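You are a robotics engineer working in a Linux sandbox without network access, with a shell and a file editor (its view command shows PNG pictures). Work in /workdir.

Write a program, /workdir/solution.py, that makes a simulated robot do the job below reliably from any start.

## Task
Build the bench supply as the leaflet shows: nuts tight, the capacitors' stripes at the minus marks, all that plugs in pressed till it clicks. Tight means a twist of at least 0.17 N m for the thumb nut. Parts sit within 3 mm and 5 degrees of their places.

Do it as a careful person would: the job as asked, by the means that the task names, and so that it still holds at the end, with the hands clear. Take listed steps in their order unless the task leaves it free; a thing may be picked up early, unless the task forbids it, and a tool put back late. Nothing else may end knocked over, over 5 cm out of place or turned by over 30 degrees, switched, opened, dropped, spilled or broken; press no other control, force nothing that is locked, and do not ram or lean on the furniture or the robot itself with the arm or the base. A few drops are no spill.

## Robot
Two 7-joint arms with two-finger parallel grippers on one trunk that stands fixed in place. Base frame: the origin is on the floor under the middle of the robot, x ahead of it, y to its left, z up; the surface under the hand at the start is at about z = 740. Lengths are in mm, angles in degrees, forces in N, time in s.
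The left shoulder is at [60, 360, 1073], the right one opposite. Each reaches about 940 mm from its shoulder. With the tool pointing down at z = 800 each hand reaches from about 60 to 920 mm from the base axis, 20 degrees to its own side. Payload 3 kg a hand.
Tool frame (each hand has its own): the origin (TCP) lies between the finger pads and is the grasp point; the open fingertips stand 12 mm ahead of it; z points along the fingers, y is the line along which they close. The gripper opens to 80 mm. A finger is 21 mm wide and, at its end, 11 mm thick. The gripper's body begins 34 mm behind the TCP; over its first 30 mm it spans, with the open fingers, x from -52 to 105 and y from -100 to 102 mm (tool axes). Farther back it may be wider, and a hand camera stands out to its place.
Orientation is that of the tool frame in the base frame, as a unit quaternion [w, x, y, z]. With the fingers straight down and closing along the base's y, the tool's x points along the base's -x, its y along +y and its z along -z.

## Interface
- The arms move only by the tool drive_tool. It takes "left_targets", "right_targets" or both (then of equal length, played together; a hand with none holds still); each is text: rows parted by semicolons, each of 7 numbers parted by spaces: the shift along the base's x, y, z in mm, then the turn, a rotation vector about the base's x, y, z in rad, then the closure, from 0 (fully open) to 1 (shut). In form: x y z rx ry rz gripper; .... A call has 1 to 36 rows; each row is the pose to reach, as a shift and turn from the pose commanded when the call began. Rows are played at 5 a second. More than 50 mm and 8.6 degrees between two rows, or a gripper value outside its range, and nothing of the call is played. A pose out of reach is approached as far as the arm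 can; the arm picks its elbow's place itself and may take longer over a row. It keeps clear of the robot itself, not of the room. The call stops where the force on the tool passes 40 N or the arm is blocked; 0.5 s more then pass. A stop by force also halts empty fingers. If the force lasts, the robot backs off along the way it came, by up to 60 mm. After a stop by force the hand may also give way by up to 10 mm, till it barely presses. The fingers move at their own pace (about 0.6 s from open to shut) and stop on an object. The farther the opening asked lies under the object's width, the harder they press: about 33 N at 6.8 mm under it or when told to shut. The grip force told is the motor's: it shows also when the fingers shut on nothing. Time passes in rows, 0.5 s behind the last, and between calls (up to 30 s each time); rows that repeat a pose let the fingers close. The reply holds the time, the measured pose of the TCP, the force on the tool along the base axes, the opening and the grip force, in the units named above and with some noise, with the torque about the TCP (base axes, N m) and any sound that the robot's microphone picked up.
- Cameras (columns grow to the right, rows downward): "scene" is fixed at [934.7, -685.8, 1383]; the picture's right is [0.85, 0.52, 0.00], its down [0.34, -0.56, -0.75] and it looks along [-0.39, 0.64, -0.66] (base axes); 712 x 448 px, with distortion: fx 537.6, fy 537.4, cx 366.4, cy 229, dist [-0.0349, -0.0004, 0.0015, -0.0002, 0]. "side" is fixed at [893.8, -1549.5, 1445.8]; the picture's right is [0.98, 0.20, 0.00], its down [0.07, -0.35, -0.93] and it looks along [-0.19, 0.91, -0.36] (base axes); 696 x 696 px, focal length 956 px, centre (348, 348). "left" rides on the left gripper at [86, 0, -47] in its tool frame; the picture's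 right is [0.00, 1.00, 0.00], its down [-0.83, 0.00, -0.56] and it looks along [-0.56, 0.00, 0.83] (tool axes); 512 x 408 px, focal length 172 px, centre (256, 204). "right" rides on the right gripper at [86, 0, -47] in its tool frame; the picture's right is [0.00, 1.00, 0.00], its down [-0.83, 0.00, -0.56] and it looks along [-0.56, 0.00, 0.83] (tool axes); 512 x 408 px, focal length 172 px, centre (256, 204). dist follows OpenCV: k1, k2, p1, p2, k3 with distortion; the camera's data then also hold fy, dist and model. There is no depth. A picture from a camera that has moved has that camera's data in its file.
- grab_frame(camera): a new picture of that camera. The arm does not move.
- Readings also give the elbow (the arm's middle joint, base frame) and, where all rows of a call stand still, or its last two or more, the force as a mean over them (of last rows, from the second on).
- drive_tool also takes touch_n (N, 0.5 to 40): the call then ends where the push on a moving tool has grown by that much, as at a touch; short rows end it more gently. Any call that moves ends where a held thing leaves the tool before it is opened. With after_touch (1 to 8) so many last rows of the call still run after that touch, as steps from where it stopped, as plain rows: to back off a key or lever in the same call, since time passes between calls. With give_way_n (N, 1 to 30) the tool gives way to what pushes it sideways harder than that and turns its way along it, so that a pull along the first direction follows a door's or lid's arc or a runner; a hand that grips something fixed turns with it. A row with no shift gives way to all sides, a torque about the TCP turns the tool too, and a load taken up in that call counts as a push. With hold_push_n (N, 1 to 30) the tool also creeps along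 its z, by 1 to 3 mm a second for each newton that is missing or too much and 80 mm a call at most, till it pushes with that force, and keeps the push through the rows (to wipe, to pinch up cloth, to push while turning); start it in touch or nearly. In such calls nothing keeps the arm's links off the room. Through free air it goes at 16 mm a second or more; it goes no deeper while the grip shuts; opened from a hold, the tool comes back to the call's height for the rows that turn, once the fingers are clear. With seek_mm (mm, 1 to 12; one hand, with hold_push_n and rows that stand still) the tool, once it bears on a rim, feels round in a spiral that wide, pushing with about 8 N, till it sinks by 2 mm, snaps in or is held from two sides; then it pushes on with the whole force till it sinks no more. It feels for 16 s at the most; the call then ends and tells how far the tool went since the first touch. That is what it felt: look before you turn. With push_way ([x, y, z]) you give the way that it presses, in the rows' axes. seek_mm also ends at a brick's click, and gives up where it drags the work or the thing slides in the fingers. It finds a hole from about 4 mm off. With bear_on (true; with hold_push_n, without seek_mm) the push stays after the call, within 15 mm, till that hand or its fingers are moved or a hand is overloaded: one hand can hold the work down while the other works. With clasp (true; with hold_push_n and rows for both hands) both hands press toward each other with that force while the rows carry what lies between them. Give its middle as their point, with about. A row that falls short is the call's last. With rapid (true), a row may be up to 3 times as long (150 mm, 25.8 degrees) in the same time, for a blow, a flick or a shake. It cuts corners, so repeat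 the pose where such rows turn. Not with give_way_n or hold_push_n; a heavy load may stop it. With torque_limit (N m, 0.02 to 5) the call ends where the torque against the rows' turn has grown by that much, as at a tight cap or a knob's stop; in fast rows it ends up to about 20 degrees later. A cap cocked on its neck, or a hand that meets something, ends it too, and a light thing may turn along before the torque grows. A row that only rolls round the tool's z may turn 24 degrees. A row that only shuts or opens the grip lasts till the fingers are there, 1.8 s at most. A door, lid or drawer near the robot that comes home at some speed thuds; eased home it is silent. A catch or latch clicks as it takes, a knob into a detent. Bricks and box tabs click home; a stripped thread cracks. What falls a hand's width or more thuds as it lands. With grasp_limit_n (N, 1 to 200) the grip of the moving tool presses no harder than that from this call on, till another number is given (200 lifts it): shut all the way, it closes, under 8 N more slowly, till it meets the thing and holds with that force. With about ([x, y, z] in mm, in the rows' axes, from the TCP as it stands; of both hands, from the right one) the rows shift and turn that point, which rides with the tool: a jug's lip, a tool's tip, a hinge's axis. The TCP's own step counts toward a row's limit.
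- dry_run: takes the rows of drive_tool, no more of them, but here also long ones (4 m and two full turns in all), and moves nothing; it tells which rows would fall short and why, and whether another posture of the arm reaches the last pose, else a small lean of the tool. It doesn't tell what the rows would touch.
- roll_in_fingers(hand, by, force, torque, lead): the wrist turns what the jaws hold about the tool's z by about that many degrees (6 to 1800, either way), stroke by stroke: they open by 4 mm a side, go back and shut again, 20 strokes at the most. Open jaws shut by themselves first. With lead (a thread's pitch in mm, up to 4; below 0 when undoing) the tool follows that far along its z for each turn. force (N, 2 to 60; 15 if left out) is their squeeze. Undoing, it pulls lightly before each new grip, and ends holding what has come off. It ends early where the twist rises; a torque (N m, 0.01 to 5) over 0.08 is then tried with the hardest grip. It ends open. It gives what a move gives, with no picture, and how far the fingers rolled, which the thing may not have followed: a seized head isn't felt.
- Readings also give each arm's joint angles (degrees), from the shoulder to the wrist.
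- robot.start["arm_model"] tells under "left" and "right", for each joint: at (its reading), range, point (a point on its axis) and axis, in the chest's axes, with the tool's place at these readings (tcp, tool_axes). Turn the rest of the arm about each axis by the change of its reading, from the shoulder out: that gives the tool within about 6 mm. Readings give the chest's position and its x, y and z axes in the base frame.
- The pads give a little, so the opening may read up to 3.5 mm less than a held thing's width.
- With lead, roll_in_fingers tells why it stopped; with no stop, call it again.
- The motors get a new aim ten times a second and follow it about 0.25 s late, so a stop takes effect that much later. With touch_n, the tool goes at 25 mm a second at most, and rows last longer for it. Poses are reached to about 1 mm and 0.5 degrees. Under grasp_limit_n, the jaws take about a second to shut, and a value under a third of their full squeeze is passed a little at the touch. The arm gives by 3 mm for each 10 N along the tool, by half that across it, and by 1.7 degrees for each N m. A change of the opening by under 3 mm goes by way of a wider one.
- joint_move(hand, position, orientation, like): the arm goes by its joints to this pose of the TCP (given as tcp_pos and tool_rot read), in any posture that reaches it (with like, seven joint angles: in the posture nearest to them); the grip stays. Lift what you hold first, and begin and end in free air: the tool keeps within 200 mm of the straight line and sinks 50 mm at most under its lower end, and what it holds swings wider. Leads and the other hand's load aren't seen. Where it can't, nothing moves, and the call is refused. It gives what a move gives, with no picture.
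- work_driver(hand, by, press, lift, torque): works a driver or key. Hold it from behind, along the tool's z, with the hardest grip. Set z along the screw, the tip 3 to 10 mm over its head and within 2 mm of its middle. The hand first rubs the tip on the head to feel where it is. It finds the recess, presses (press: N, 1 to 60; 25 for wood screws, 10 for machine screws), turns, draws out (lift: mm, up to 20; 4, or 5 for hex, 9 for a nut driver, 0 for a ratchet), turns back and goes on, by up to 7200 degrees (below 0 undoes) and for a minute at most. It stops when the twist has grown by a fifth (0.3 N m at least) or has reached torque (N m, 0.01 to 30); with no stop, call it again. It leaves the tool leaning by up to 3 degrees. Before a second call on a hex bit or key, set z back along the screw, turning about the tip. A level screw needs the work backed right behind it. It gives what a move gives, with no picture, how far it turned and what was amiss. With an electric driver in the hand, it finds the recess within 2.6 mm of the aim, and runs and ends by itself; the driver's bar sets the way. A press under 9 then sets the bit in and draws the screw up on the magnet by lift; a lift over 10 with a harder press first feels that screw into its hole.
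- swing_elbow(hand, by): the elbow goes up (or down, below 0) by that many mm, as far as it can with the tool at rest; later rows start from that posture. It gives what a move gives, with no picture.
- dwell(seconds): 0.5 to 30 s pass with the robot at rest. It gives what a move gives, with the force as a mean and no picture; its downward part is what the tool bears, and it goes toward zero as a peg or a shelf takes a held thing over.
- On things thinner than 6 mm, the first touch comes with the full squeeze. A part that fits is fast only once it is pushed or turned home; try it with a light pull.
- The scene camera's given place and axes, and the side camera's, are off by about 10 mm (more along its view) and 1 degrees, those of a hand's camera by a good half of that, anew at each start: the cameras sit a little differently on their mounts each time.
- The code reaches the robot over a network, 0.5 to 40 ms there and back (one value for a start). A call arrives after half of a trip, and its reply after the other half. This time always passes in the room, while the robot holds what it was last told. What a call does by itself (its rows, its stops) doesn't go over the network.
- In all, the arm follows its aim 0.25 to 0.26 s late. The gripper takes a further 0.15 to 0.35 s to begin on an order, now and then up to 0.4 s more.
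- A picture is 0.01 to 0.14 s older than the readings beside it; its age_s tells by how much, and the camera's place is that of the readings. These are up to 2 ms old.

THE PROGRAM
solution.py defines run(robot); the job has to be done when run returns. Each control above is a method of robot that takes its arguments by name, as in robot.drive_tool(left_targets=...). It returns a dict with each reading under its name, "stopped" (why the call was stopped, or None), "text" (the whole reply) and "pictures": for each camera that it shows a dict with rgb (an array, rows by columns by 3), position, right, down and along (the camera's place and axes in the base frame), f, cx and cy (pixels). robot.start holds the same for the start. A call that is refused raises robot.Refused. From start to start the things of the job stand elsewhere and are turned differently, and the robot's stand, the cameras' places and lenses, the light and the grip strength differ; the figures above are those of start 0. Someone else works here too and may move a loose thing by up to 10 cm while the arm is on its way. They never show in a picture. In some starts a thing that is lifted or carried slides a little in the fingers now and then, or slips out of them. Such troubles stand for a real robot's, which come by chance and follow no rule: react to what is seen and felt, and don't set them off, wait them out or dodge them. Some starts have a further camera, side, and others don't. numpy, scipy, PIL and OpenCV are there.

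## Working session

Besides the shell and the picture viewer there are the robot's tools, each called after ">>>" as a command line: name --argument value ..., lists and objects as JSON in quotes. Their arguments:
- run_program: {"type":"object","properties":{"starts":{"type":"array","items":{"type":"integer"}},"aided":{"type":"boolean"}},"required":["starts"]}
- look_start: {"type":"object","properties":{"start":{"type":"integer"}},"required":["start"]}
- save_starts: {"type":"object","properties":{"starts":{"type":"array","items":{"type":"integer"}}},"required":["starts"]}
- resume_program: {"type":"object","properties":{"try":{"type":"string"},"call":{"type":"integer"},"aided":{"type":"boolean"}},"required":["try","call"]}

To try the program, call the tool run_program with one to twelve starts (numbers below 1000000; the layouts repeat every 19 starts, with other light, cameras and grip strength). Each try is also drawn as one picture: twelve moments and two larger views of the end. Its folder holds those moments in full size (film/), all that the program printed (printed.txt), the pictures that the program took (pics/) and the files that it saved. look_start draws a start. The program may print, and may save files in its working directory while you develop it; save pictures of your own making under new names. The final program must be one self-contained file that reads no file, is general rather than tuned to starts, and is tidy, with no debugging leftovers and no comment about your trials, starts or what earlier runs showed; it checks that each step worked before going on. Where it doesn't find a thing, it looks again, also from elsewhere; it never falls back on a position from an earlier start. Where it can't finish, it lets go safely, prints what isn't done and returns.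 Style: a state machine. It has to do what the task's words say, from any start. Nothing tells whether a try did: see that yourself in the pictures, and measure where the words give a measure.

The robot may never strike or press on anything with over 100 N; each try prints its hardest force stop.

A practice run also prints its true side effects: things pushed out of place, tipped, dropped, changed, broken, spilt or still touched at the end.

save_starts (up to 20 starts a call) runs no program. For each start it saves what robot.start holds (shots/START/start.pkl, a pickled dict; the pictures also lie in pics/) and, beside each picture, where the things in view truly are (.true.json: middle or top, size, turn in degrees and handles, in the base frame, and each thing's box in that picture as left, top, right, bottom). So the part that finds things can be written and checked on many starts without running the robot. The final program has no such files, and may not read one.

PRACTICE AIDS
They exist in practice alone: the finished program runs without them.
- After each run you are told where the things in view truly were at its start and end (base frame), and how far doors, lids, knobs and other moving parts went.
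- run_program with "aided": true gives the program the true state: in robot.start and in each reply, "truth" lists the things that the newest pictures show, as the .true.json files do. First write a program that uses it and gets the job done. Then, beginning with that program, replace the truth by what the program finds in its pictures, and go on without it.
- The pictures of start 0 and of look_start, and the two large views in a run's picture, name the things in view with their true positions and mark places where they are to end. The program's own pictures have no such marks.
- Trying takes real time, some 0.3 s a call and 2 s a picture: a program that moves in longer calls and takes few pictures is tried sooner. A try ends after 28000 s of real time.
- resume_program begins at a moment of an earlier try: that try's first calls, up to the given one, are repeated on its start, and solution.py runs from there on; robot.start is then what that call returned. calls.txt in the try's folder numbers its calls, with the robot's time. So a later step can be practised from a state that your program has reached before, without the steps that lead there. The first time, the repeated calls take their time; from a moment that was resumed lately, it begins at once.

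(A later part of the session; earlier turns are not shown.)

```bash
cd /workdir && cat src/a_geom.py src/b_shapes.py src/c_parts.py
```

```text
"""Builds the bench supply: a state machine that finds, picks, sets and checks each part."""
import heapq
import itertools
import math
import re
from dataclasses import dataclass, field, replace
from enum import Enum
from functools import cache, cached_property

import cv2
import numpy as np
from scipy.ndimage import maximum_filter1d
from scipy.optimize import least_squares
from scipy.spatial import ConvexHull, KDTree
from scipy.spatial.transform import Rotation

TABLE = 740.0
UP = np.array([0.0, 0.0, 1.0])


# ---------------------------------------------------------------- poses (4 x 4, mm, degrees)

def shift(x=0.0, y=0.0, z=0.0):
    pose = np.eye(4)
    pose[:3, 3] = x, y, z
    return pose


def spin(vector):
    pose = np.eye(4)
    pose[:3, :3] = Rotation.from_rotvec(vector).as_matrix()
    return pose


def turn(axis, degrees):
    i, j = {"x": (1, 2), "y": (2, 0), "z": (0, 1)}[axis]
    pose, cos, sin = np.eye(4), math.cos(math.radians(degrees)), math.sin(math.radians(degrees))
    pose[i, i], pose[i, j], pose[j, i], pose[j, j] = cos, -sin, sin, cos
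    return pose


def placed(x, y, z, yaw=0.0):
    return shift(x, y, z) @ turn("z", yaw)


def moved(values):
    """A shift along and a turn about the three axes."""
    return shift(*values[:3]) @ spin(np.radians(values[3:]))


def raised(pose, height):
    return shift(z=height) @ pose


def inverse(pose):
    back = np.eye(4)
    back[:3, :3] = pose[:3, :3].T
    back[:3, 3] = -pose[:3, 3] @ pose[:3, :3]
    return back


def carry(pose, points):
    return np.asarray(points, float) @ pose[:3, :3].T + pose[:3, 3]


def twist(start, goal):
    """The turn from start to goal, as a rotation vector in the base frame."""
    return Rotation.from_matrix(goal[:3, :3] @ start[:3, :3].T).as_rotvec()


def angle(start, goal):
    return math.degrees(np.linalg.norm(twist(start, goal)))


def distance(start, goal):
    return float(np.linalg.norm(goal[:3, 3] - start[:3, 3]))


def off_line(point, start, end):
    """How far the point is from the line that runs from start to end."""
    way = end - start
    return float(np.linalg.norm(start + way * np.clip((point - start) @ way / (way @ way + 1e-9), 0, 1) - point))


def between(start, goal, share):
    pose = spin(twist(start, goal) * share) @ start
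    pose[:3, 3] = start[:3, 3] + (goal[:3, 3] - start[:3, 3]) * share
    return pose


def yaw_of(pose):
    return math.degrees(math.atan2(pose[1, 0] - pose[0, 1], pose[0, 0] + pose[1, 1]))


def tilt_of(pose):
    return math.degrees(math.acos(np.clip(pose[2, 2], -1, 1)))


def upright(pose):
    return tilt_of(pose) < 6


def wrap(degrees, period=360.0):
    return (degrees + period / 2) % period - period / 2


def pointing_down(yaw, lean=0.0, bank=0.0):
    """Fingers down, leaning ahead by lean and aside by bank; the camera is behind them, facing yaw."""
    return turn("z", yaw) @ turn("x", bank) @ turn("y", 180 - lean)


def heading_of(tool):
    """The yaw, lean and bank that pointing_down would take for this pose of a tool."""
    return np.degrees([math.atan2(-tool[0, 1], tool[1, 1]), math.atan2(-tool[2, 0], -tool[2, 2]),
                       math.asin(np.clip(tool[2, 1], -1, 1))])


def drawn_back(tool, way):
    """The tool's pose after it has gone up this far in the plane between its fingers."""
    up = UP - tool[2, 1] * tool[:3, 1]
    return shift(*way * up / np.linalg.norm(up)) @ tool


# ---------------------------------------------------------------- shapes

def segment(start, end, spacing=3.0):
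    start, end = np.array(start, float), np.array(end, float)
    length = np.linalg.norm(end - start)
    count = int(np.clip(length / spacing, 3, 16))
    along = (np.arange(count)[:, None] + 1) / (count + 1)
    return np.hstack([start + (end - start) * along, np.tile((end - start) / length, (count, 1))])


def circle(radius, z, at=(0, 0)):
    a = np.linspace(0, 2 * np.pi, int(np.clip(radius * 3, 4, 40)), endpoint=False)
    cos, sin = np.cos(a), np.sin(a)
    return np.c_[at[0] + radius * cos, at[1] + radius * sin, 0 * a + z, -sin, cos, 0 * a]


def corners(size, at):
    return [(at[0] + i * size[0] / 2, at[1] + j * size[1] / 2)
            for i, j in ((-1, -1), (1, -1), (1, 1), (-1, 1))]


def rectangle(size, z, at=(0, 0)):
    c = corners(size, at)
    return np.vstack([segment((*c[i - 1], z), (*c[i], z)) for i in range(4)])


class Box:
    """An upright box. Edges are rows of a point and its tangent."""

    def __init__(self, size, low, high, at=(0, 0), drawn=True):
        self.size, self.low, self.high, self.at, self.drawn = size, low, high, at, drawn
        self.middle = np.array([*at, (low + high) / 2])
        self.half = np.array([*size, high - low]) / 2
        self.lines = np.vstack([rectangle(size, low, at), rectangle(size, high, at)]
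                               + [segment((*c, low), (*c, high)) for c in corners(size, at)
                                  if high - low > 5])

    def edges(self, eye):
        return self.lines

    def hides(self, points, rays, margin):
        near = (self.middle - self.half - margin - points) / rays
        far = (self.middle + self.half + margin - points) / rays
        return np.maximum(np.minimum(near, far).max(1), 0) < np.minimum(np.maximum(near, far).min(1), 1)

    def gap(self, points):
        out = np.abs(points - self.middle) - self.half
        return np.linalg.norm(np.maximum(out, 0), axis=1) + np.minimum(out.max(1), 0)

    def skin(self, spacing):
        axes = [np.linspace(-h, h, math.ceil(2 * h / spacing) + 1) for h in self.half]
        grid = np.stack(np.meshgrid(*axes), -1).reshape(-1, 3)
        return self.middle + grid[(np.abs(grid) > self.half - 1e-6).any(1)]

    def sections(self, first_yaw):
        """The yaws at which fingers can shut on it, with the length of the face they meet and its width."""
        return [(yaw, *(self.size[::-1] if yaw % 180 else self.size)) for yaw in range(0, 360, 90)]


class Cylinder:
    """An upright cylinder."""

    def __init__(self, radius, low, high, at=(0, 0), drawn=True):
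        self.radius, self.low, self.high, self.at, self.drawn = radius, low, high, at, drawn
        self.lines = np.vstack([circle(radius, low, at), circle(radius, high, at)])

    def edges(self, eye):
        way = eye[:2] - self.at
        if self.high - self.low < 5 or np.hypot(*way) <= self.radius:
            return self.lines
        bearing, spread = math.atan2(way[1], way[0]), math.acos(self.radius / np.hypot(*way))
        sides = [self.at + self.radius * np.array([math.cos(a), math.sin(a)])
                 for a in (bearing - spread, bearing + spread)]
        return np.vstack([self.lines] + [segment((*s, self.low), (*s, self.high), 2) for s in sides])

    def hides(self, points, rays, margin):
        flat = points[:, :2] - self.at
        a, b = (rays[:, :2] ** 2).sum(1), (flat * rays[:, :2]).sum(1)
        square = b * b - a * ((flat ** 2).sum(1) - (self.radius + margin) ** 2)
        root = np.sqrt(np.maximum(square, 0))
        low = (self.low - margin - points[:, 2]) / rays[:, 2]
        high = (self.high + margin - points[:, 2]) / rays[:, 2]
        enter = np.maximum(np.maximum((-b - root) / a, np.minimum(low, high)), 0)
        return (square > 0) & (enter < np.minimum(np.minimum((root - b) / a, np.maximum(low, high)), 1))

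    def gap(self, points):
        out = np.c_[np.linalg.norm(points[:, :2] - self.at, axis=1) - self.radius,
                    np.maximum(self.low - points[:, 2], points[:, 2] - self.high)]
        return np.linalg.norm(np.maximum(out, 0), axis=1) + np.minimum(out.max(1), 0)

    def skin(self, spacing):
        heights = np.linspace(self.low, self.high, math.ceil((self.high - self.low) / spacing) + 1)
        return np.vstack([circle(self.radius, z, self.at)[:, :3] for z in heights])

    def sections(self, first_yaw):
        return [(first_yaw + yaw, 0, 2 * self.radius) for yaw in range(0, 360, 20)]


class Ball:
    def __init__(self, radius, middle):
        self.radius, self.middle = radius, np.array(middle, float)

    def gap(self, points):
        return np.linalg.norm(points - self.middle, axis=1) - self.radius

    def skin(self, spacing):
        angles = np.linspace(0, np.pi, math.ceil(np.pi * self.radius / spacing) + 1)
        return self.middle + np.vstack([circle(self.radius * math.sin(a), self.radius * math.cos(a))[:, :3] for a in angles])


def hidden(solids, points, eye, margin):
    rays = eye - points
    rays[np.abs(rays) < 1e-6] = 1e-6
    out = np.zeros(len(points), bool)
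    for solid in solids:
        out |= solid.hides(points, rays, margin)
    return out


# ---------------------------------------------------------------- the parts

SIGHTS = Rotation.random(500, random_state=0).apply(UP)


def spread_over(rows, count):
    return rows[np.linspace(0, len(rows) - 1, count).astype(int)]


@dataclass(eq=False)
class Kind:
    """A part's shape about the middle of the face it sits on; x runs along the chassis.

    The first solid is its body. face holds points of its top that have its colour: log red/green,
    log blue/green and log brightness, all against the bench; coats are the colours of its sides,
    where they differ. It looks the same again when turned by period (0: round).
    """
    name: str
    solids: list
    face: np.ndarray
    colour: tuple
    marks: list = field(default_factory=list)
    period: float = 0.0
    coats: tuple = ()

    def edges(self, eye):
        """The edges that show from this eye."""
        edges = np.vstack([s.edges(eye) for s in self.solids if s.drawn] + self.marks)
        return edges[~hidden(self.solids, edges[:, :3], eye, -0.25)]

    @cached_property
    def middle(self):
        return (self.skin.min(0) + self.skin.max(0)) / 2

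    @cached_property
    def span(self):
        return float(np.linalg.norm(self.skin - self.middle, axis=1).max())

    @cached_property
    def core(self):
        """Some points well inside the body."""
        skin = self.solids[0].skin(4.0)
        return spread_over(skin + 0.3 * (skin.mean(0) - skin), 24)

    @cached_property
    def looks(self):
        """For each of the SIGHTS, an equal number of the edges that show from there."""
        return np.array([spread_over(self.edges(self.middle + 150 * sight), 56) for sight in SIGHTS])

    @cached_property
    def skin(self):
        return np.vstack([solid.skin(4.0) for solid in self.solids])

    @cached_property
    def outline(self):
        """The level edges that show from straight above."""
        edges = np.vstack([s.lines[s.lines[:, 2] == s.high] for s in self.solids if s.drawn] + self.marks)
        return edges[~hidden(self.solids, edges[:, :3], 1e4 * UP, -0.25)]

    @cached_property
    def pins(self):
        """How far its pins stand out; without any it can stand on the bench."""
        return max(0.0, -self.skin[:, 2].min())

    @cached_property
    def radius(self):
        return float(np.linalg.norm(self.skin[:, :2], axis=1).max())


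@dataclass(eq=False)
class Thing:
    """A part in the room. Once it is built in, base is the thing that it sits on."""
    kind: Kind
    pose: np.ndarray
    base: "Thing" = None

    def skin(self):
        return carry(self.pose, self.kind.skin)

    def gap(self, points):
        local = carry(inverse(self.pose), points)
        return np.min([solid.gap(local) for solid in self.kind.solids], axis=0)


def pins(spread):
    return [Cylinder(1.5, -7, 0, (0, y)) for y in (-spread, spread)]


TALL_STUD, SHORT_STUDS = (-95, 44), ((-117, -43), (43, -43))
FUSE_HOLDER, SINK_SEAT, FAN_SLOT = (-42, 45), (-3, 45), (43, 45)
PANEL_SLOTS = ((101, -66), (101, 66))
SOCKETS = (-45, -15, 14, 44)
WINDOW, SHAFTS = (0, 36), ((0, -9.7), (0, -46.7))
WHITE, BLACK, WOOD = (0.03, -0.03, 0.1), (0.02, 0.08, -1.1), (0.28, -0.42, 0.0)

CHASSIS = Kind("chassis", [
    Box((270, 154.4), 6.5, 9), *[Box((270, 2.8), 6.5, 18, (0, y)) for y in (-78.6, 78.6)],
    Cylinder(3, 9, 69, TALL_STUD), *[Cylinder(2.5, 9, 42, at) for at in SHORT_STUDS],
    Cylinder(8.8, 9, 43, FUSE_HOLDER), Box((24.1, 48.1), 9, 17, SINK_SEAT),
    Box((22.2, 52), 9, 22, FAN_SLOT), *[Box((52, 12), 9, 17, at) for at in PANEL_SLOTS]],
    rectangle((150, 40), 9, (-10, -20)), (-0.26, 0.2, -0.3), [circle(30, 9.4, TALL_STUD)], 360)
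BOARD = Kind("board", [Box((186, 56), 0, 2), Box((116.2, 22.2), 2, 10), Box((20, 9), 2, 11, (-78, -22))],
             rectangle((130, 50), 2), (-0.64, -0.34, -0.75),
             [circle(3.4, 2, (x, 0)) for x in (-80, 80)]
             + [circle(2.5, 10, (x, y)) for x in SOCKETS for y in (-5, 5)], 360)
PANEL = Kind("panel", [Box((56.4, 140.3), 40, 42.8), *[Box((39.6, 3), 0, 40, (0, y)) for y in (-66, 66)],
                       *[Cylinder(3, 43, 56, at, drawn=False) for at in SHAFTS]],
             rectangle((46, 130), 43), (0.04, -0.13, 0.3), [rectangle((35.8, 30.3), 42.8, WINDOW)], 360)
STAND = Kind("board's stand", [Box((186, 56), 0, 12)], rectangle((130, 8), 12), WOOD, [], 180)
LOW_RACK = Kind("low rack", [Box((150, 40), 0, 11)], rectangle((130, 34), 11), WOOD,
                [circle(2.7, 11.5, at) for at in corners((138, 28), (0, 0))], 180)
HIGH_RACK = Kind("high rack", [Box((150, 56), 0, 32)], rectangle((80, 46), 32), WOOD,
                 [circle(2.7, 32.5, at) for at in corners((138, 44), (0, 0))], 180)
TEST_RIG = Kind("test rig", [Box((99, 92), 12, 46), Box((136, 113), 0, 12, drawn=False)],
                rectangle((88, 80), 46), (0.0, 0.12, -0.8), [], 180)
SPACER = Kind("spacer", [Cylinder(7, 0, 14)], circle(5.2, 14), WHITE, [circle(3.4, 13.7), circle(3.4, 0.3)])
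RING = Kind("transformer", [Cylinder(29.2, 7, 24), Cylinder(24, 0, 30, drawn=False)],
            circle(20, 30), (0.6, -0.47, -0.55))
DISC = Kind("clamp disc", [Cylinder(21.8, 0, 2), Cylinder(8.7, 2, 12)], circle(16, 2), WHITE, [circle(4, 11.7), circle(4, 0)])
NUT = Kind("thumb nut", [Cylinder(11.9, 6.2, 15.6), Cylinder(7, 0, 6.2)],
           circle(7.5, 15.6), (0.22, -0.75, -0.5), [circle(3.4, 15.6), circle(3.4, 0)])
CAPACITOR = Kind("capacitor", [Cylinder(10.9, 0.5, 34.5), *pins(5)], circle(5, 34.5), (0.02, 0.03, -0.15),
                 [circle(8.8, 34.7)], coats=((0.55, -0.08, -0.6),))
RECTIFIER = Kind("rectifier", [Box((19.6, 21.4), 0.3, 13.7), *pins(5)], circle(7, 13.7), BLACK, [circle(2.6, 13.7)], 180)
RELAY = Kind("relay", [Box((19.6, 25.6), 0.3, 21.7), *pins(5)], circle(6, 21.7), (-0.68, 0.45, -0.45), [], 180)
FUSE = Kind("fuse carrier", [Cylinder(8.2, 0, 12.8), Cylinder(4, -27, 0)],
            circle(4, 12.8), (0.19, -1.08, -0.2))
SINK = Kind("heat sink", [Box((29.8, 49.8), 0, 44.7, drawn=False), *pins(15),
                          *[Box((29.8, 1.5), 0, 44.7, (0, y)) for y in (-24.15, 24.15)]],
            rectangle((1, 40), 44.7), (0.02, 0.04, -0.2),
            [segment((3 * x, 6.04 * fin + y, 44.7), (14.9 * x, 6.04 * fin + y, 44.7))
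             for x in (-1, 1) for y in (-0.75, 0.75) for fin in range(-3, 4)]
            + [segment((x, 6.04 * fin + 1, 44.7), (x, 6.04 * fin + 5, 44.7))
               for x in (-2.5, 2.5) for fin in range(-4, 4)], 180)
FAN = Kind("fan", [Box((12, 41), 0, 41)], rectangle((4, 30), 41), BLACK, [], 180)
METER = Kind("meter", [Box((42.7, 37), 16, 28.3), Box((33.5, 28), 0, 16)], circle(11, 28.3), WHITE,
             [rectangle((37.3, 30.2), 28.4)], 180, (WHITE, BLACK))
RED_KNOB = Kind("red knob", [Cylinder(10.1, 0.5, 16.6)], circle(6, 16.6), (1.1, 0.0, -0.7), [circle(3.5, 0.5)])
BLUE_KNOB = Kind("blue knob", [Cylinder(10.1, 0.5, 16.6)], circle(6, 16.6), (-0.5, 0.6, -0.6), [circle(3.5, 0.5)])
```

```bash
cd /workdir && cat src/d_view.py src/e_find.py
```

```text
# ---------------------------------------------------------------- pictures

class View:
    """One picture of a hand camera, with the hand's pose and opening at that moment."""

    def __init__(self, picture, tool, opening, mount, bench_colour):
        self.rgb = np.ascontiguousarray(picture["rgb"])
        self.colours = self.rgb.astype(np.float32)
        self.focal = picture["f"]
        self.centre = np.array([picture["cx"], picture["cy"]]) - 0.5
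        self.told = shift(*picture["position"])
        self.told[:3, :3] = Rotation.from_matrix(
            np.stack([picture["right"], picture["down"], picture["along"]], 1)).as_matrix()
        self.tool, self.opening, self.hand = tool, opening, HAND_BODY + fingers(opening)
        self.bench_colour = bench_colour
        self.remount(mount)

    def remount(self, mount):
        self.pose = self.told @ mount
        self.eye = self.pose[:3, 3]
        self.open = np.pad(np.ones(np.array(self.rgb.shape[:2]) - 8, np.uint8), 4)
        for solid in self.hand:
            pixels = self.project(carry(self.tool, solid.skin(20.0))).clip(-1e4, 1e4)
            cv2.fillConvexPoly(self.open, cv2.convexHull(pixels.astype(np.int32)), 0)

    def project(self, points):
        local = (points - self.eye) @ self.pose[:3, :3]
        return local[..., :2] / np.maximum(local[..., 2:], 1.0) * self.focal + self.centre

    def shows(self, pixels):
        """Which pixels lie in the picture and off the hand."""
        return cv2.remap(self.open, pixels.astype(np.float32), None, cv2.INTER_NEAREST) > 0

    def worth(self, points):
        """Near and steep views of a place count for more."""
        way = (self.eye - points).astype(np.float32)
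        return (200 * way[..., 2] / np.einsum("...i,...i", way, way)) ** 2

    def clear(self, points, things=()):
        """Which points neither the hand nor one of the things hides."""
        pixels = self.project(points)
        free = ((pixels >= 5) & (pixels < np.array(self.rgb.shape[1::-1]) - 5)).all(-1)
        middle = points.mean(0)
        spread = np.linalg.norm(points - middle, axis=1).max()
        near = [t for t in things if off_line(t.pose[:2, 3], middle[:2], self.eye[:2]) < t.kind.radius + spread]
        for solids, pose in [(self.hand, self.tool)] + [(t.kind.solids, t.pose) for t in near]:
            back = inverse(pose)
            free &= ~hidden(solids, carry(back, points), carry(back, self.eye), 0.8)
        return free

    def sample(self, pixels):
        return cv2.remap(self.colours, pixels.astype(np.float32), None, cv2.INTER_CUBIC)

    def tones(self, colours):
        """Colours of this picture, in the terms in which a kind of part has them."""
        red, green, blue = np.moveaxis(np.log(colours.clip(0) + 4), -1, 0)
        return np.stack([red - green, blue - green, (red + green + blue) / 3], -1) - self.bench_colour


HAND_BODY = (Box((64, 204), -100, -34), Box((24, 36), -90, -42, (-42, 0)))


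@cache
def fingers(opening):
    """The fingers in the tool frame."""
    return tuple(Box((21, outer - inner), low, high, (0, side * (opening + inner + outer) / 2))
                 for inner, outer, low, high in ((0, 11, -8, 12), (2, 17, -16, -2), (4, 22, -24, -10), (4, 27, -34, -20))
                 for side in (-1, 1))


def calibrate(views):
    """Finds how the camera really sits on its hand, from points seen in several of the views."""
    sift, found = cv2.SIFT_create(contrastThreshold=0.02, enable_precise_upscale=True), []
    mask = np.full(views[0].rgb.shape[:2], 255, np.uint8)
    mask[250:, :200] = mask[250:, 320:] = mask[350:] = 0
    for view in views:
        keys, looks = sift.detectAndCompute(cv2.cvtColor(view.rgb, cv2.COLOR_RGB2GRAY), mask)
        rays = np.c_[(np.array([k.pt for k in keys]) - view.centre) / view.focal, np.ones(len(keys))]
        found.append((rays, np.sqrt(looks / looks.sum(1, keepdims=True))))
    pairs = [(i, j, found[i][0][a.queryIdx], found[j][0][a.trainIdx])
             for i, j in itertools.combinations(range(len(views)), 2)
             for a, b in cv2.BFMatcher().knnMatch(found[i][1], found[j][1], k=2)
             if a.distance < 0.72 * b.distance]
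    first, second, rays_a, rays_b = map(np.array, zip(*pairs))

    def misses(x):
        poses = np.array([view.told for view in views]) @ moved(x)
        one, two = poses[first], poses[second]
        a = np.einsum("nij,nj->ni", one[:, :3, :3], rays_a)
        b = np.einsum("nij,nj->ni", two[:, :3, :3], rays_b)
        base, normal = two[:, :3, 3] - one[:, :3, 3], np.cross(a, b)
        lines = np.c_[np.einsum("nij,ni->nj", one[:, :3, :2], np.cross(b, base)),
                      np.einsum("nij,ni->nj", two[:, :3, :2], np.cross(base, a))]
        depths = [(np.cross(base, ray) * normal).sum(1) / ((normal ** 2).sum(1) + 1e-12) for ray in (b, a)]
        error = (base * normal).sum(1) / (np.linalg.norm(lines, axis=1) + 1e-9) * views[0].focal
        return error, (np.minimum(*depths) > 40) & (depths[0] < 1500), one[:, :3, 3] + a * depths[0][:, None]

    x, scale = np.zeros(6), np.array([6, 6, 6, 1.1, 1.1, 1.1])
    for limit in (8, 3, 1.5, 0.8, 0.6):
        error, ahead, points = misses(x)
        good = ahead & (np.abs(error) < limit)
        x = least_squares(lambda x: np.r_[misses(x)[0][good], 0.2 * x / scale], x,
                          loss="soft_l1", f_scale=limit / 4, x_scale=scale).x
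    return moved(x), points[good]


def edge_pixels(view, kind, pose, others):
    """The model's edge points that this view shows: points, pixels and normals in the picture."""
    edges = kind.edges(carry(inverse(pose), view.eye))
    if upright(pose):
        edges = edges[edges[:, 2] > -0.1]
    if not len(edges):
        return np.zeros((3, 0, 3))
    points = carry(pose, edges[:, :3])
    pixels = view.project(points)
    tangents = view.project(carry(pose, edges[:, :3] + 0.1 * edges[:, 3:])) - pixels
    lengths = np.linalg.norm(tangents, axis=1)
    keep = view.clear(points, others) & (lengths > 0.015)
    normals = tangents[keep][:, ::-1] * (1, -1) / lengths[keep, None]
    return edges[keep, :3], pixels[keep], normals


def nearest_edges(view, pixels, normals, reach):
    """How far along each normal the picture has an edge, and how strong it is."""
    steps = np.arange(-reach - 1.5, reach + 1.6, 0.5)
    lines = pixels[:, None] + steps[None, :, None] * normals[:, None]
    across = (normals[:, ::-1] * (-1, 1))[:, None]
    profile = sum(view.sample(lines + k * across) for k in (-1, 0, 1)) / 3
    slope = np.linalg.norm(profile[:, 3:] - profile[:, :-3], axis=2)
    offsets = (steps[3:] + steps[:-3]) / 2
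    peaks = (slope[:, 1:-1] >= slope[:, 2:]) & (slope[:, 1:-1] >= slope[:, :-2])
    best = (np.sqrt(slope[:, 1:-1]) * peaks * np.exp(-0.5 * (offsets[1:-1] / reach) ** 2)).argmax(1) + 1
    rows = np.arange(len(pixels))
    before, top, after = (slope[rows, best + k] for k in (-1, 0, 1))
    fine = np.clip(0.25 * (before - after) / np.minimum(before - 2 * top + after, -1e-6), -0.5, 0.5)
    return offsets[best] + fine, top * peaks[rows, best - 1]


def match_edges(kind, pose_at, freedom, views, others, reaches):
    """Finds the values x at which the model, at pose_at(x, view), lies on the edges in the views.

    freedom tells how far each value may stray. Returns x and which edge points are borne out.
    """
    x, prior = np.zeros(len(freedom)), np.diag(0.5 / np.square(freedom))
    for reach in reaches:
        slopes, errors, strengths = [], [], []
        for view in views:
            points, pixels, normals = edge_pixels(view, kind, pose_at(x, view), others)
            if len(points) < 5:
                continue
            error, strength = nearest_edges(view, pixels, normals, reach)
            nudged = [view.project(carry(pose_at(x + 0.01 * unit, view), points)) for unit in np.eye(len(x))]
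            slopes.append(((np.array(nudged) - pixels) * normals).sum(2).T / 0.01)
            errors.append(error)
            strengths.append(strength)
        if not errors:
            return x, np.zeros(1, bool)
        slope, error = np.vstack(slopes), np.concatenate(errors)
        trust, step = np.clip((np.concatenate(strengths) - 8) / 25, 0, 1), 0 * x
        for _ in range(6):
            weight = trust / (1 + ((error - slope @ step) / (0.3 * reach)) ** 2) ** 2
            step = np.linalg.solve(slope.T @ (slope * weight[:, None]) + prior,
                                   slope.T @ (weight * error) - prior @ x)
        x = x + step
    return x, (np.abs(error - slope @ step) < 0.8) & (trust > 0.1)


def fit(kind, pose, views, others=(), freedom=None, axes=None, reaches=(4, 3, 2, 1.5, 1.5)):
    """The pose near this one that the views bear out best, and the share of its edges that they do.

    freedom tells how far it may shift along and turn about the axes; without it, it stays standing.
    """
    freedom = np.array(freedom or (20, 20, 0, 0, 0, 20 if kind.period or not upright(pose) else 0), float)
    axes = shift(*carry(pose, kind.middle)) if axes is None else axes
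    local, free = inverse(axes) @ pose, np.eye(6)[freedom > 0]

    def pose_at(x, _):
        return axes @ moved(x @ free) @ local

    x, borne_out = match_edges(kind, pose_at, freedom[freedom > 0], views, others, reaches)
    return pose_at(x, None), float(borne_out.mean())


def evidence(kind, pose, views, others):
    """How many of the model's edge points the views bear out at this pose, less those they do not."""
    borne_out = match_edges(kind, lambda x, _: pose @ shift(*x), (0.1,) * 3, views, others, (1.5,))[1]
    return float((borne_out - 0.45).sum())


def refine_mount(views, thing):
    """The last correction to a camera's mount, from a known thing that stands on the bench."""
    def pose_at(x, view):
        return view.pose @ inverse(view.pose @ moved(x[:6])) @ thing.pose @ placed(x[6], x[7], 0, x[8])

    freedom = (1, 1, 2, 0.2, 0.2, 0.2, 20, 20, 20)
    return moved(match_edges(thing.kind, pose_at, freedom, views, (), (4, 3, 2, 1.5, 1.5, 1.5))[0][:6])


# ---------------------------------------------------------------- finding things

class Area:
    """A level patch of the bench as all the views together show it from above."""

    def __init__(self, views, frame, half, step=1.0):
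        self.views, self.frame, self.step = views, frame, step
        self.grid = np.stack(np.meshgrid(*[np.arange(-h, h, step) for h in half]), -1)
        self.fields = {}

    def points(self, height):
        return carry(self.frame, np.dstack([self.grid, np.full(self.grid.shape[:2], height)]))

    def edge_field(self, height):
        """At each place, the direction (as twice its angle) and sureness of an edge at that height."""
        if height not in self.fields:
            points = self.points(height).astype(np.float32)
            total, weights = 0.0, 1e-9
            for view in self.views:
                pixels = view.project(points)
                weight = view.worth(points) * cv2.erode(view.shows(pixels).astype(np.float32), None)
                picture = view.sample(pixels)
                gx, gy = (cv2.Sobel(picture, cv2.CV_32F, *order) for order in ((1, 0), (0, 1)))
                xx, yy, xy = (np.einsum("ijk,ijk->ij", a, b) for a, b in ((gx, gx), (gy, gy), (gx, gy)))
                total = total + np.array([xx - yy, 2 * xy]) * (weight / (xx + yy + 70 ** 2))
                weights = weights + weight
            self.fields[height] = (total / weights).astype(np.float32)
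        return self.fields[height]

    def scores(self, kind, rest, yaw):
        """How well the part's outline lies on the edges, for each place of its middle."""
        outline, size = kind.outline, math.ceil(kind.radius / self.step) + 1
        cells = np.rint(carry(turn("z", yaw), outline[:, :3])[:, :2] / self.step).astype(int) + size
        doubled = 2 * (np.arctan2(outline[:, 4], outline[:, 3]) + math.radians(yaw))
        total, heights = 0.0, 3 * np.rint((rest + outline[:, 2]) / 3)
        for height in np.unique(heights):
            level = heights == height
            if level.mean() < 0.1:
                continue
            for edges, wave in zip(self.edge_field(height), (np.cos, np.sin)):
                stencil = np.zeros((2 * size + 1,) * 2, np.float32)
                np.add.at(stencil, (cells[level, 1], cells[level, 0]), -wave(doubled[level]))
                total = total + cv2.filter2D(edges, -1, stencil, borderType=cv2.BORDER_CONSTANT)
        return total / len(outline)

    def candidates(self, kind, rest, count):
        """The poses where the part's outline fits best."""
        turns = math.ceil(math.radians(kind.period) * kind.radius / (3 * self.step)) or 1
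        yaws = np.arange(turns) * kind.period / turns
        scores = np.array([self.scores(kind, rest, yaw) for yaw in yaws])
        best, which = scores.max(0), scores.argmax(0)
        peaks = np.argwhere(best >= cv2.dilate(best, np.ones((9, 9))))
        peaks = peaks[np.argsort(-best[tuple(peaks.T)])][:count]
        return [self.frame @ placed(*self.grid[i, j], rest, yaws[which[i, j]]) for i, j in peaks]


def colour_of(points, views, others=()):
    """The colour of these points in each view that shows them, and the worth of those views."""
    colours, weights = [], []
    for view in views:
        shown = points[view.clear(points, others)]
        if len(shown) > len(points) / 3:
            colours.append(view.tones(np.median(view.sample(view.project(shown)[None])[0], axis=0)))
            weights.append(float(view.worth(shown).mean()))
    return np.reshape(colours, (-1, 3)), np.array(weights)


def alike(tones, colour):
    spread = np.r_[0.13 + 0.3 * np.abs(colour[:2]), 0.7]
    return np.exp(-0.5 * (((tones - colour) / spread) ** 2).sum(-1))


def coated(kind, tones):
    """From 0 to 1: whether these could be the part's colours, in light or shade."""
    return np.max([alike(tones + (0, 0, shade), coat)
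                   for coat in kind.coats or [kind.colour] for shade in (0, 0.6)], axis=0)


def likeness(kind, pose, views, others):
    """From 0 to 1: whether the part has its colour at this pose."""
    if upright(pose):
        colours, weights = colour_of(carry(pose, kind.face[:, :3]), views, others)
        return float(alike(colours, kind.colour) @ weights / (weights.sum() + 1e-12))
    core = carry(pose, kind.core)
    tones = [view.tones(view.sample(view.project(core)[None])[0])[view.clear(core, others)] for view in views]
    return min(1.0, 1.5 * coated(kind, np.vstack(tones)).sum() / (sum(map(len, tones)) + 1e-12))


def judge(kind, pose, views, others):
    """Fits the part near this pose; returns the pose and, from 0 to 1, how sure it is to be there."""
    face = carry(pose, kind.face[:, :3])
    views = sorted(views, key=lambda view: -view.worth(face).mean() * view.clear(face, others).mean())[:6]
    if likeness(kind, pose, views, others) < 0.03:
        return pose, 0.0
    pose, share = fit(kind, pose, views, others, reaches=(3, 2, 1.5))
    return pose, share * likeness(kind, pose, views, others) ** 0.3


def search(kind, rest, area, others):
    """All the places in the area where such a part may stand at that height, the surest first."""
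    found, large = [], kind.radius > 50
    for pose in area.candidates(kind, rest, 8 if large else 30):
        body = carry(pose, kind.skin[kind.skin[:, 2] > 1])
        if all(thing.gap(body).min() > -4.5 for thing in others):
            found += [judge(kind, pose @ placed(0, aside, 0, yaw), area.views, others)
                      for yaw in ((0, 180) if kind.period == 360 else (0,)) for aside in ((0, -3, 3) if large else (0,))]
    return sorted(found, key=lambda entry: -entry[1])


SIDES = Rotation.create_group("O")


class Clues:
    """Where one view has edges and a part's colours, for trying very many poses of the part at once."""

    def __init__(self, view, kind):
        self.view, self.kind = view, kind
        self.coat = coated(kind, view.tones(view.colours)).astype(np.float32) * view.open
        picture = np.log(view.colours + 25)
        gx, gy = (cv2.Sobel(picture, cv2.CV_32F, *order) for order in ((1, 0), (0, 1)))
        xx, yy, xy = (np.einsum("ijk,ijk->ij", a, b) for a, b in ((gx, gx), (gy, gy), (gx, gy)))
        self.edges = np.dstack([xx - yy, 2 * xy]) * (view.open / (xx + yy + 0.6))[..., None]

    def at(self, picture, pixels):
        column, row = np.moveaxis(np.rint(pixels).astype(int), -1, 0)
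        return picture[row.clip(0, len(picture) - 1), column.clip(0, picture.shape[1] - 1)]

    def promise(self, middles):
        """Whether there is anything like the part about each of these points."""
        size = self.kind.span * self.view.focal / 160
        busy = cv2.GaussianBlur(np.linalg.norm(self.edges, axis=2), (0, 0), size / 1.5)
        return self.at(cv2.GaussianBlur(self.coat, (0, 0), size / 3) * np.minimum(busy, 0.2), self.view.project(middles))

    def scores(self, turns, middles, blur):
        """How well the part fits for each of these turns (matrices) with its middle at these points."""
        kind, view = self.kind, self.view
        sights = np.einsum("nji,nj->ni", turns, view.eye - middles)
        edges, backs = kind.looks[(sights @ SIGHTS.T).argmax(1)], turns.transpose(0, 2, 1)
        points = (edges[..., :3] - kind.middle) @ backs + middles[:, None]
        pixels = view.project(points)
        x, y = np.moveaxis(view.project(points + edges[..., 3:] @ backs) - pixels, -1, 0)
        found = self.at(cv2.GaussianBlur(self.edges, (0, 0), blur) * (0.6 + 0.7 * blur), pixels)
        lined = (found[..., 0] * (y * y - x * x) - found[..., 1] * 2 * x * y) / (x * x + y * y + 0.02)
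        coat = self.at(self.coat, view.project((kind.core - kind.middle) @ backs + middles[:, None]))
        return lined.clip(-0.3, 0.8).mean(1) * np.minimum(1.5 * coat.mean(1) + 0.1, 1)


def apart(points, scores, spacing, count):
    """The indices of the best of the points that keep this distance from each other."""
    chosen, scores = [], scores.copy()
    while len(chosen) < count and scores.max() > -np.inf:
        chosen.append(scores.argmax())
        scores[np.linalg.norm(points - points[chosen[-1]], axis=1) < spacing] = -np.inf
    return chosen


def guesses(kind, views, target, reach, others):
    """Poses near the target in which the part may lie, whichever way up: random tries, the best bred on."""
    chance, clues = np.random.default_rng(0), [Clues(view, kind) for view in views]
    size = kind.solids[0].skin(4.0).std(0).min()
    middles = (*target[:2], TABLE) + chance.uniform((-reach, -reach, size), (reach, reach, 75), (150000, 3))
    promise = np.mean([np.log(clue.promise(middles) + 0.01) for clue in clues], axis=0)
    best = np.argsort(-promise)[:20000]
    middles, promise = middles[best], promise[best]
    gaps = np.min([middles[:, 2] - TABLE] + [thing.gap(middles) for thing in others], axis=0)
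    promise[(gaps < 2) | (gaps > kind.span + 3)] = -np.inf
    places = middles[apart(middles, promise, 0.8 * kind.span, 30)]
    shown = np.array([view.clear(places, others) for view in views])
    origins = chance.integers(len(places), size=50000)
    lying = Rotation.from_rotvec(chance.uniform(0, 2 * np.pi, (35000, 1)) * UP) * SIDES[chance.integers(24, size=35000)]
    turns = Rotation.concatenate([lying, Rotation.random(15000, random_state=0)])
    middles, scale = places[origins], min(0.25 * kind.span, 8)
    for blur in np.geomspace(1.2 + kind.span / 10, 1.0, 6):
        turns = Rotation.from_rotvec(chance.normal(0, 0.7 * scale / kind.span, middles.shape)) * turns
        middles = middles + chance.normal(0, scale, middles.shape)
        scores = sum(clue.scores(turns.as_matrix(), middles, blur) * seen[origins] for clue, seen in zip(clues, shown))
        scores /= shown.sum(0)[origins] + 1
        ends = np.hstack([middles, middles + kind.span * turns.apply(UP)])
        best = apart(ends, scores, 0.5 * kind.span, 60)
        poses = [shift(*middles[i]) @ spin(turns[i].as_rotvec()) @ shift(*-kind.middle) for i in best]
        best = np.repeat(best, 200)
        turns, middles, origins, scale = turns[best], middles[best], origins[best], 0.62 * scale
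    return poses[:12]


def laid(kind, pose):
    """The part tilted to the nearest pose in which it can rest on something level."""
    planes, down = ConvexHull(kind.skin - kind.middle).equations, -pose[2, :3]
    for _ in range(10):
        down = planes[(planes[:, :3] @ down / planes[:, 3]).argmin(), :3]
    tilt = Rotation.align_vectors([-UP], [pose[:3, :3] @ down])[0].as_rotvec()
    middle = carry(pose, kind.middle)
    return shift(*middle) @ spin(tilt) @ shift(*-middle) @ pose


def could_rest(kind, pose, others):
    """Whether something bears the part at this pose, and the body of nothing else passes through it."""
    skin, half = carry(pose, kind.skin), np.ptp(kind.skin, axis=0) / 2
    inner = carry(pose, kind.middle + (kind.skin[kind.skin[:, 2] > -0.1] - kind.middle) * (1 - 3 / half))
    for thing in others:
        points = carry(inverse(thing.pose), inner)
        if thing.kind is not PANEL and hidden(thing.kind.solids[:1], points, points.mean(0), 0).any():
            return False
    return min([skin[:, 2].min() - TABLE] + [thing.gap(skin).min() for thing in others]) < 3


def settle(kind, pose, views, others, tilting=20):
    """Fits the part near this pose; returns the pose and how sure it is to be there."""
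    pose, share = fit(kind, pose, views, others, (20, 20, 20, tilting, tilting, 20), reaches=(4, 3, 2, 1.5))
    body = carry(pose, kind.skin[kind.skin[:, 2] > (1 if upright(pose) else -99)])
    if carry(pose, kind.skin)[:, 2].min() < TABLE - 3 or any(thing.gap(body).min() < -6.5 for thing in others):
        return pose, 0.0
    return pose, share * likeness(kind, pose, views, others) ** 0.3 * (1 if could_rest(kind, pose, others) else 0.65)


def find_anyhow(kind, views, target, reach, others, hint):
    """The likeliest pose of the part near the target or the hint, however it has fallen, and how sure that is."""
    area = Area(views, shift(*target[:2], TABLE), (reach + kind.radius,) * 2, 1.3 + 1.3 * (kind.radius > 50))
    standing = [hint] + [pose for rest in (0, 10, 32) for pose in area.candidates(kind, rest, 3)]
    found = [settle(kind, pose, views, others) for pose in standing + guesses(kind, views, target, reach, others)]
    pose, sureness = max(found, key=lambda entry: entry[1])
    middle = kind.core.mean(0)
    found = [settle(kind, pose @ shift(*middle) @ spin(way) @ shift(*-middle), views, others) for way in SIDES.as_rotvec()]
    found.append((pose, sureness))
    least = 0.8 * max(entry[1] for entry in found)
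    pose, sureness = max((entry for entry in found if entry[1] >= least),
                         key=lambda entry: evidence(kind, entry[0], views, others))
    resting, nearly = settle(kind, laid(kind, pose), views, others, tilting=0)
    alone = all(thing.gap(carry(resting, kind.skin)).min() > 5 for thing in others)
    return (resting, nearly) if nearly > (0.7 if alone else 0.92) * sureness else (pose, sureness)


def find_leaflet(points, front):
    """The steep plane that most of the points lie on: its normal toward front and a point on it."""
    points = points[(points[:, 2] > TABLE + 20) & (points[:, 2] < TABLE + 300)]
    best, chance = points[:0], np.random.default_rng(0)
    for _ in range(400 if len(points) > 30 else 0):
        a, b, c = points[chance.choice(len(points), 3, replace=False)]
        normal = np.cross(b - a, c - a)
        normal /= np.linalg.norm(normal) + 1e-9
        near = points[np.abs((points - a) @ normal) < 2]
        if 0.1 < abs(normal[2]) < 0.8 and len(near) > len(best):
            best = near
    if len(best) < 30:
        return None
    middle = best.mean(0)
    normal = np.linalg.svd(best - middle, full_matrices=False)[2][2]
    return normal * np.sign((front - middle) @ normal), middle


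def stripe_contrast(pose, views, others):
    """How much paler a capacitor at this pose is on its -y side than next to it; a little, if that is not seen."""
    bearings = np.radians(np.array([-50, -40, -8, 0, 8, 40, 50]) - 90)
    ways = np.c_[np.cos(bearings), np.sin(bearings), 0 * bearings] @ pose[:3, :3].T
    side = pose[:3, 3] + 10.9 * ways + np.arange(10, 30, 4)[:, None, None] * pose[:3, 2]
    total, weights = 0.015, 0.05
    for view in views:
        sight = (view.eye - side[2, 3]) / np.linalg.norm(view.eye - side[2, 3])
        flanks = [i for i in (0, 1, 5, 6) if ways[i] @ sight > 0.3]
        if flanks and ways[3] @ sight > 0.35 and view.clear(side.reshape(-1, 3), others).all():
            colours = np.log(view.sample(view.project(side)).clip(0) + 4)
            pale = np.median(colours[..., 2] - 0.6 * colours[..., 0], axis=0)
            total += (ways[3] @ sight) * (pale[2:5].min() - pale[flanks].mean())
            weights += ways[3] @ sight
    return total / weights


def turned_by_pins(thing, views, others):
    """The capacitor's pose, turned about its axis as its pins and its stripe show."""
    return max((thing.pose @ turn("z", roll) for roll in range(0, 360, 4)),
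               key=lambda pose: evidence(thing.kind, pose, views, others) + 15 * stripe_contrast(pose, views, others))


def turned_by_dial(thing, views, others):
    """The meter's pose, turned so that its letter, which is below the middle, stands upright."""
    below, above = (colour_of(carry(thing.pose, circle(1.2, 28.3, (0, y))[:, :3]), views, others) for y in (-4, 4))
    brightness = [colours[:, 2] @ weights / (weights.sum() + 1e-12) for colours, weights in (below, above)]
    return thing.pose @ turn("z", 180 * (brightness[0] > brightness[1]))
```

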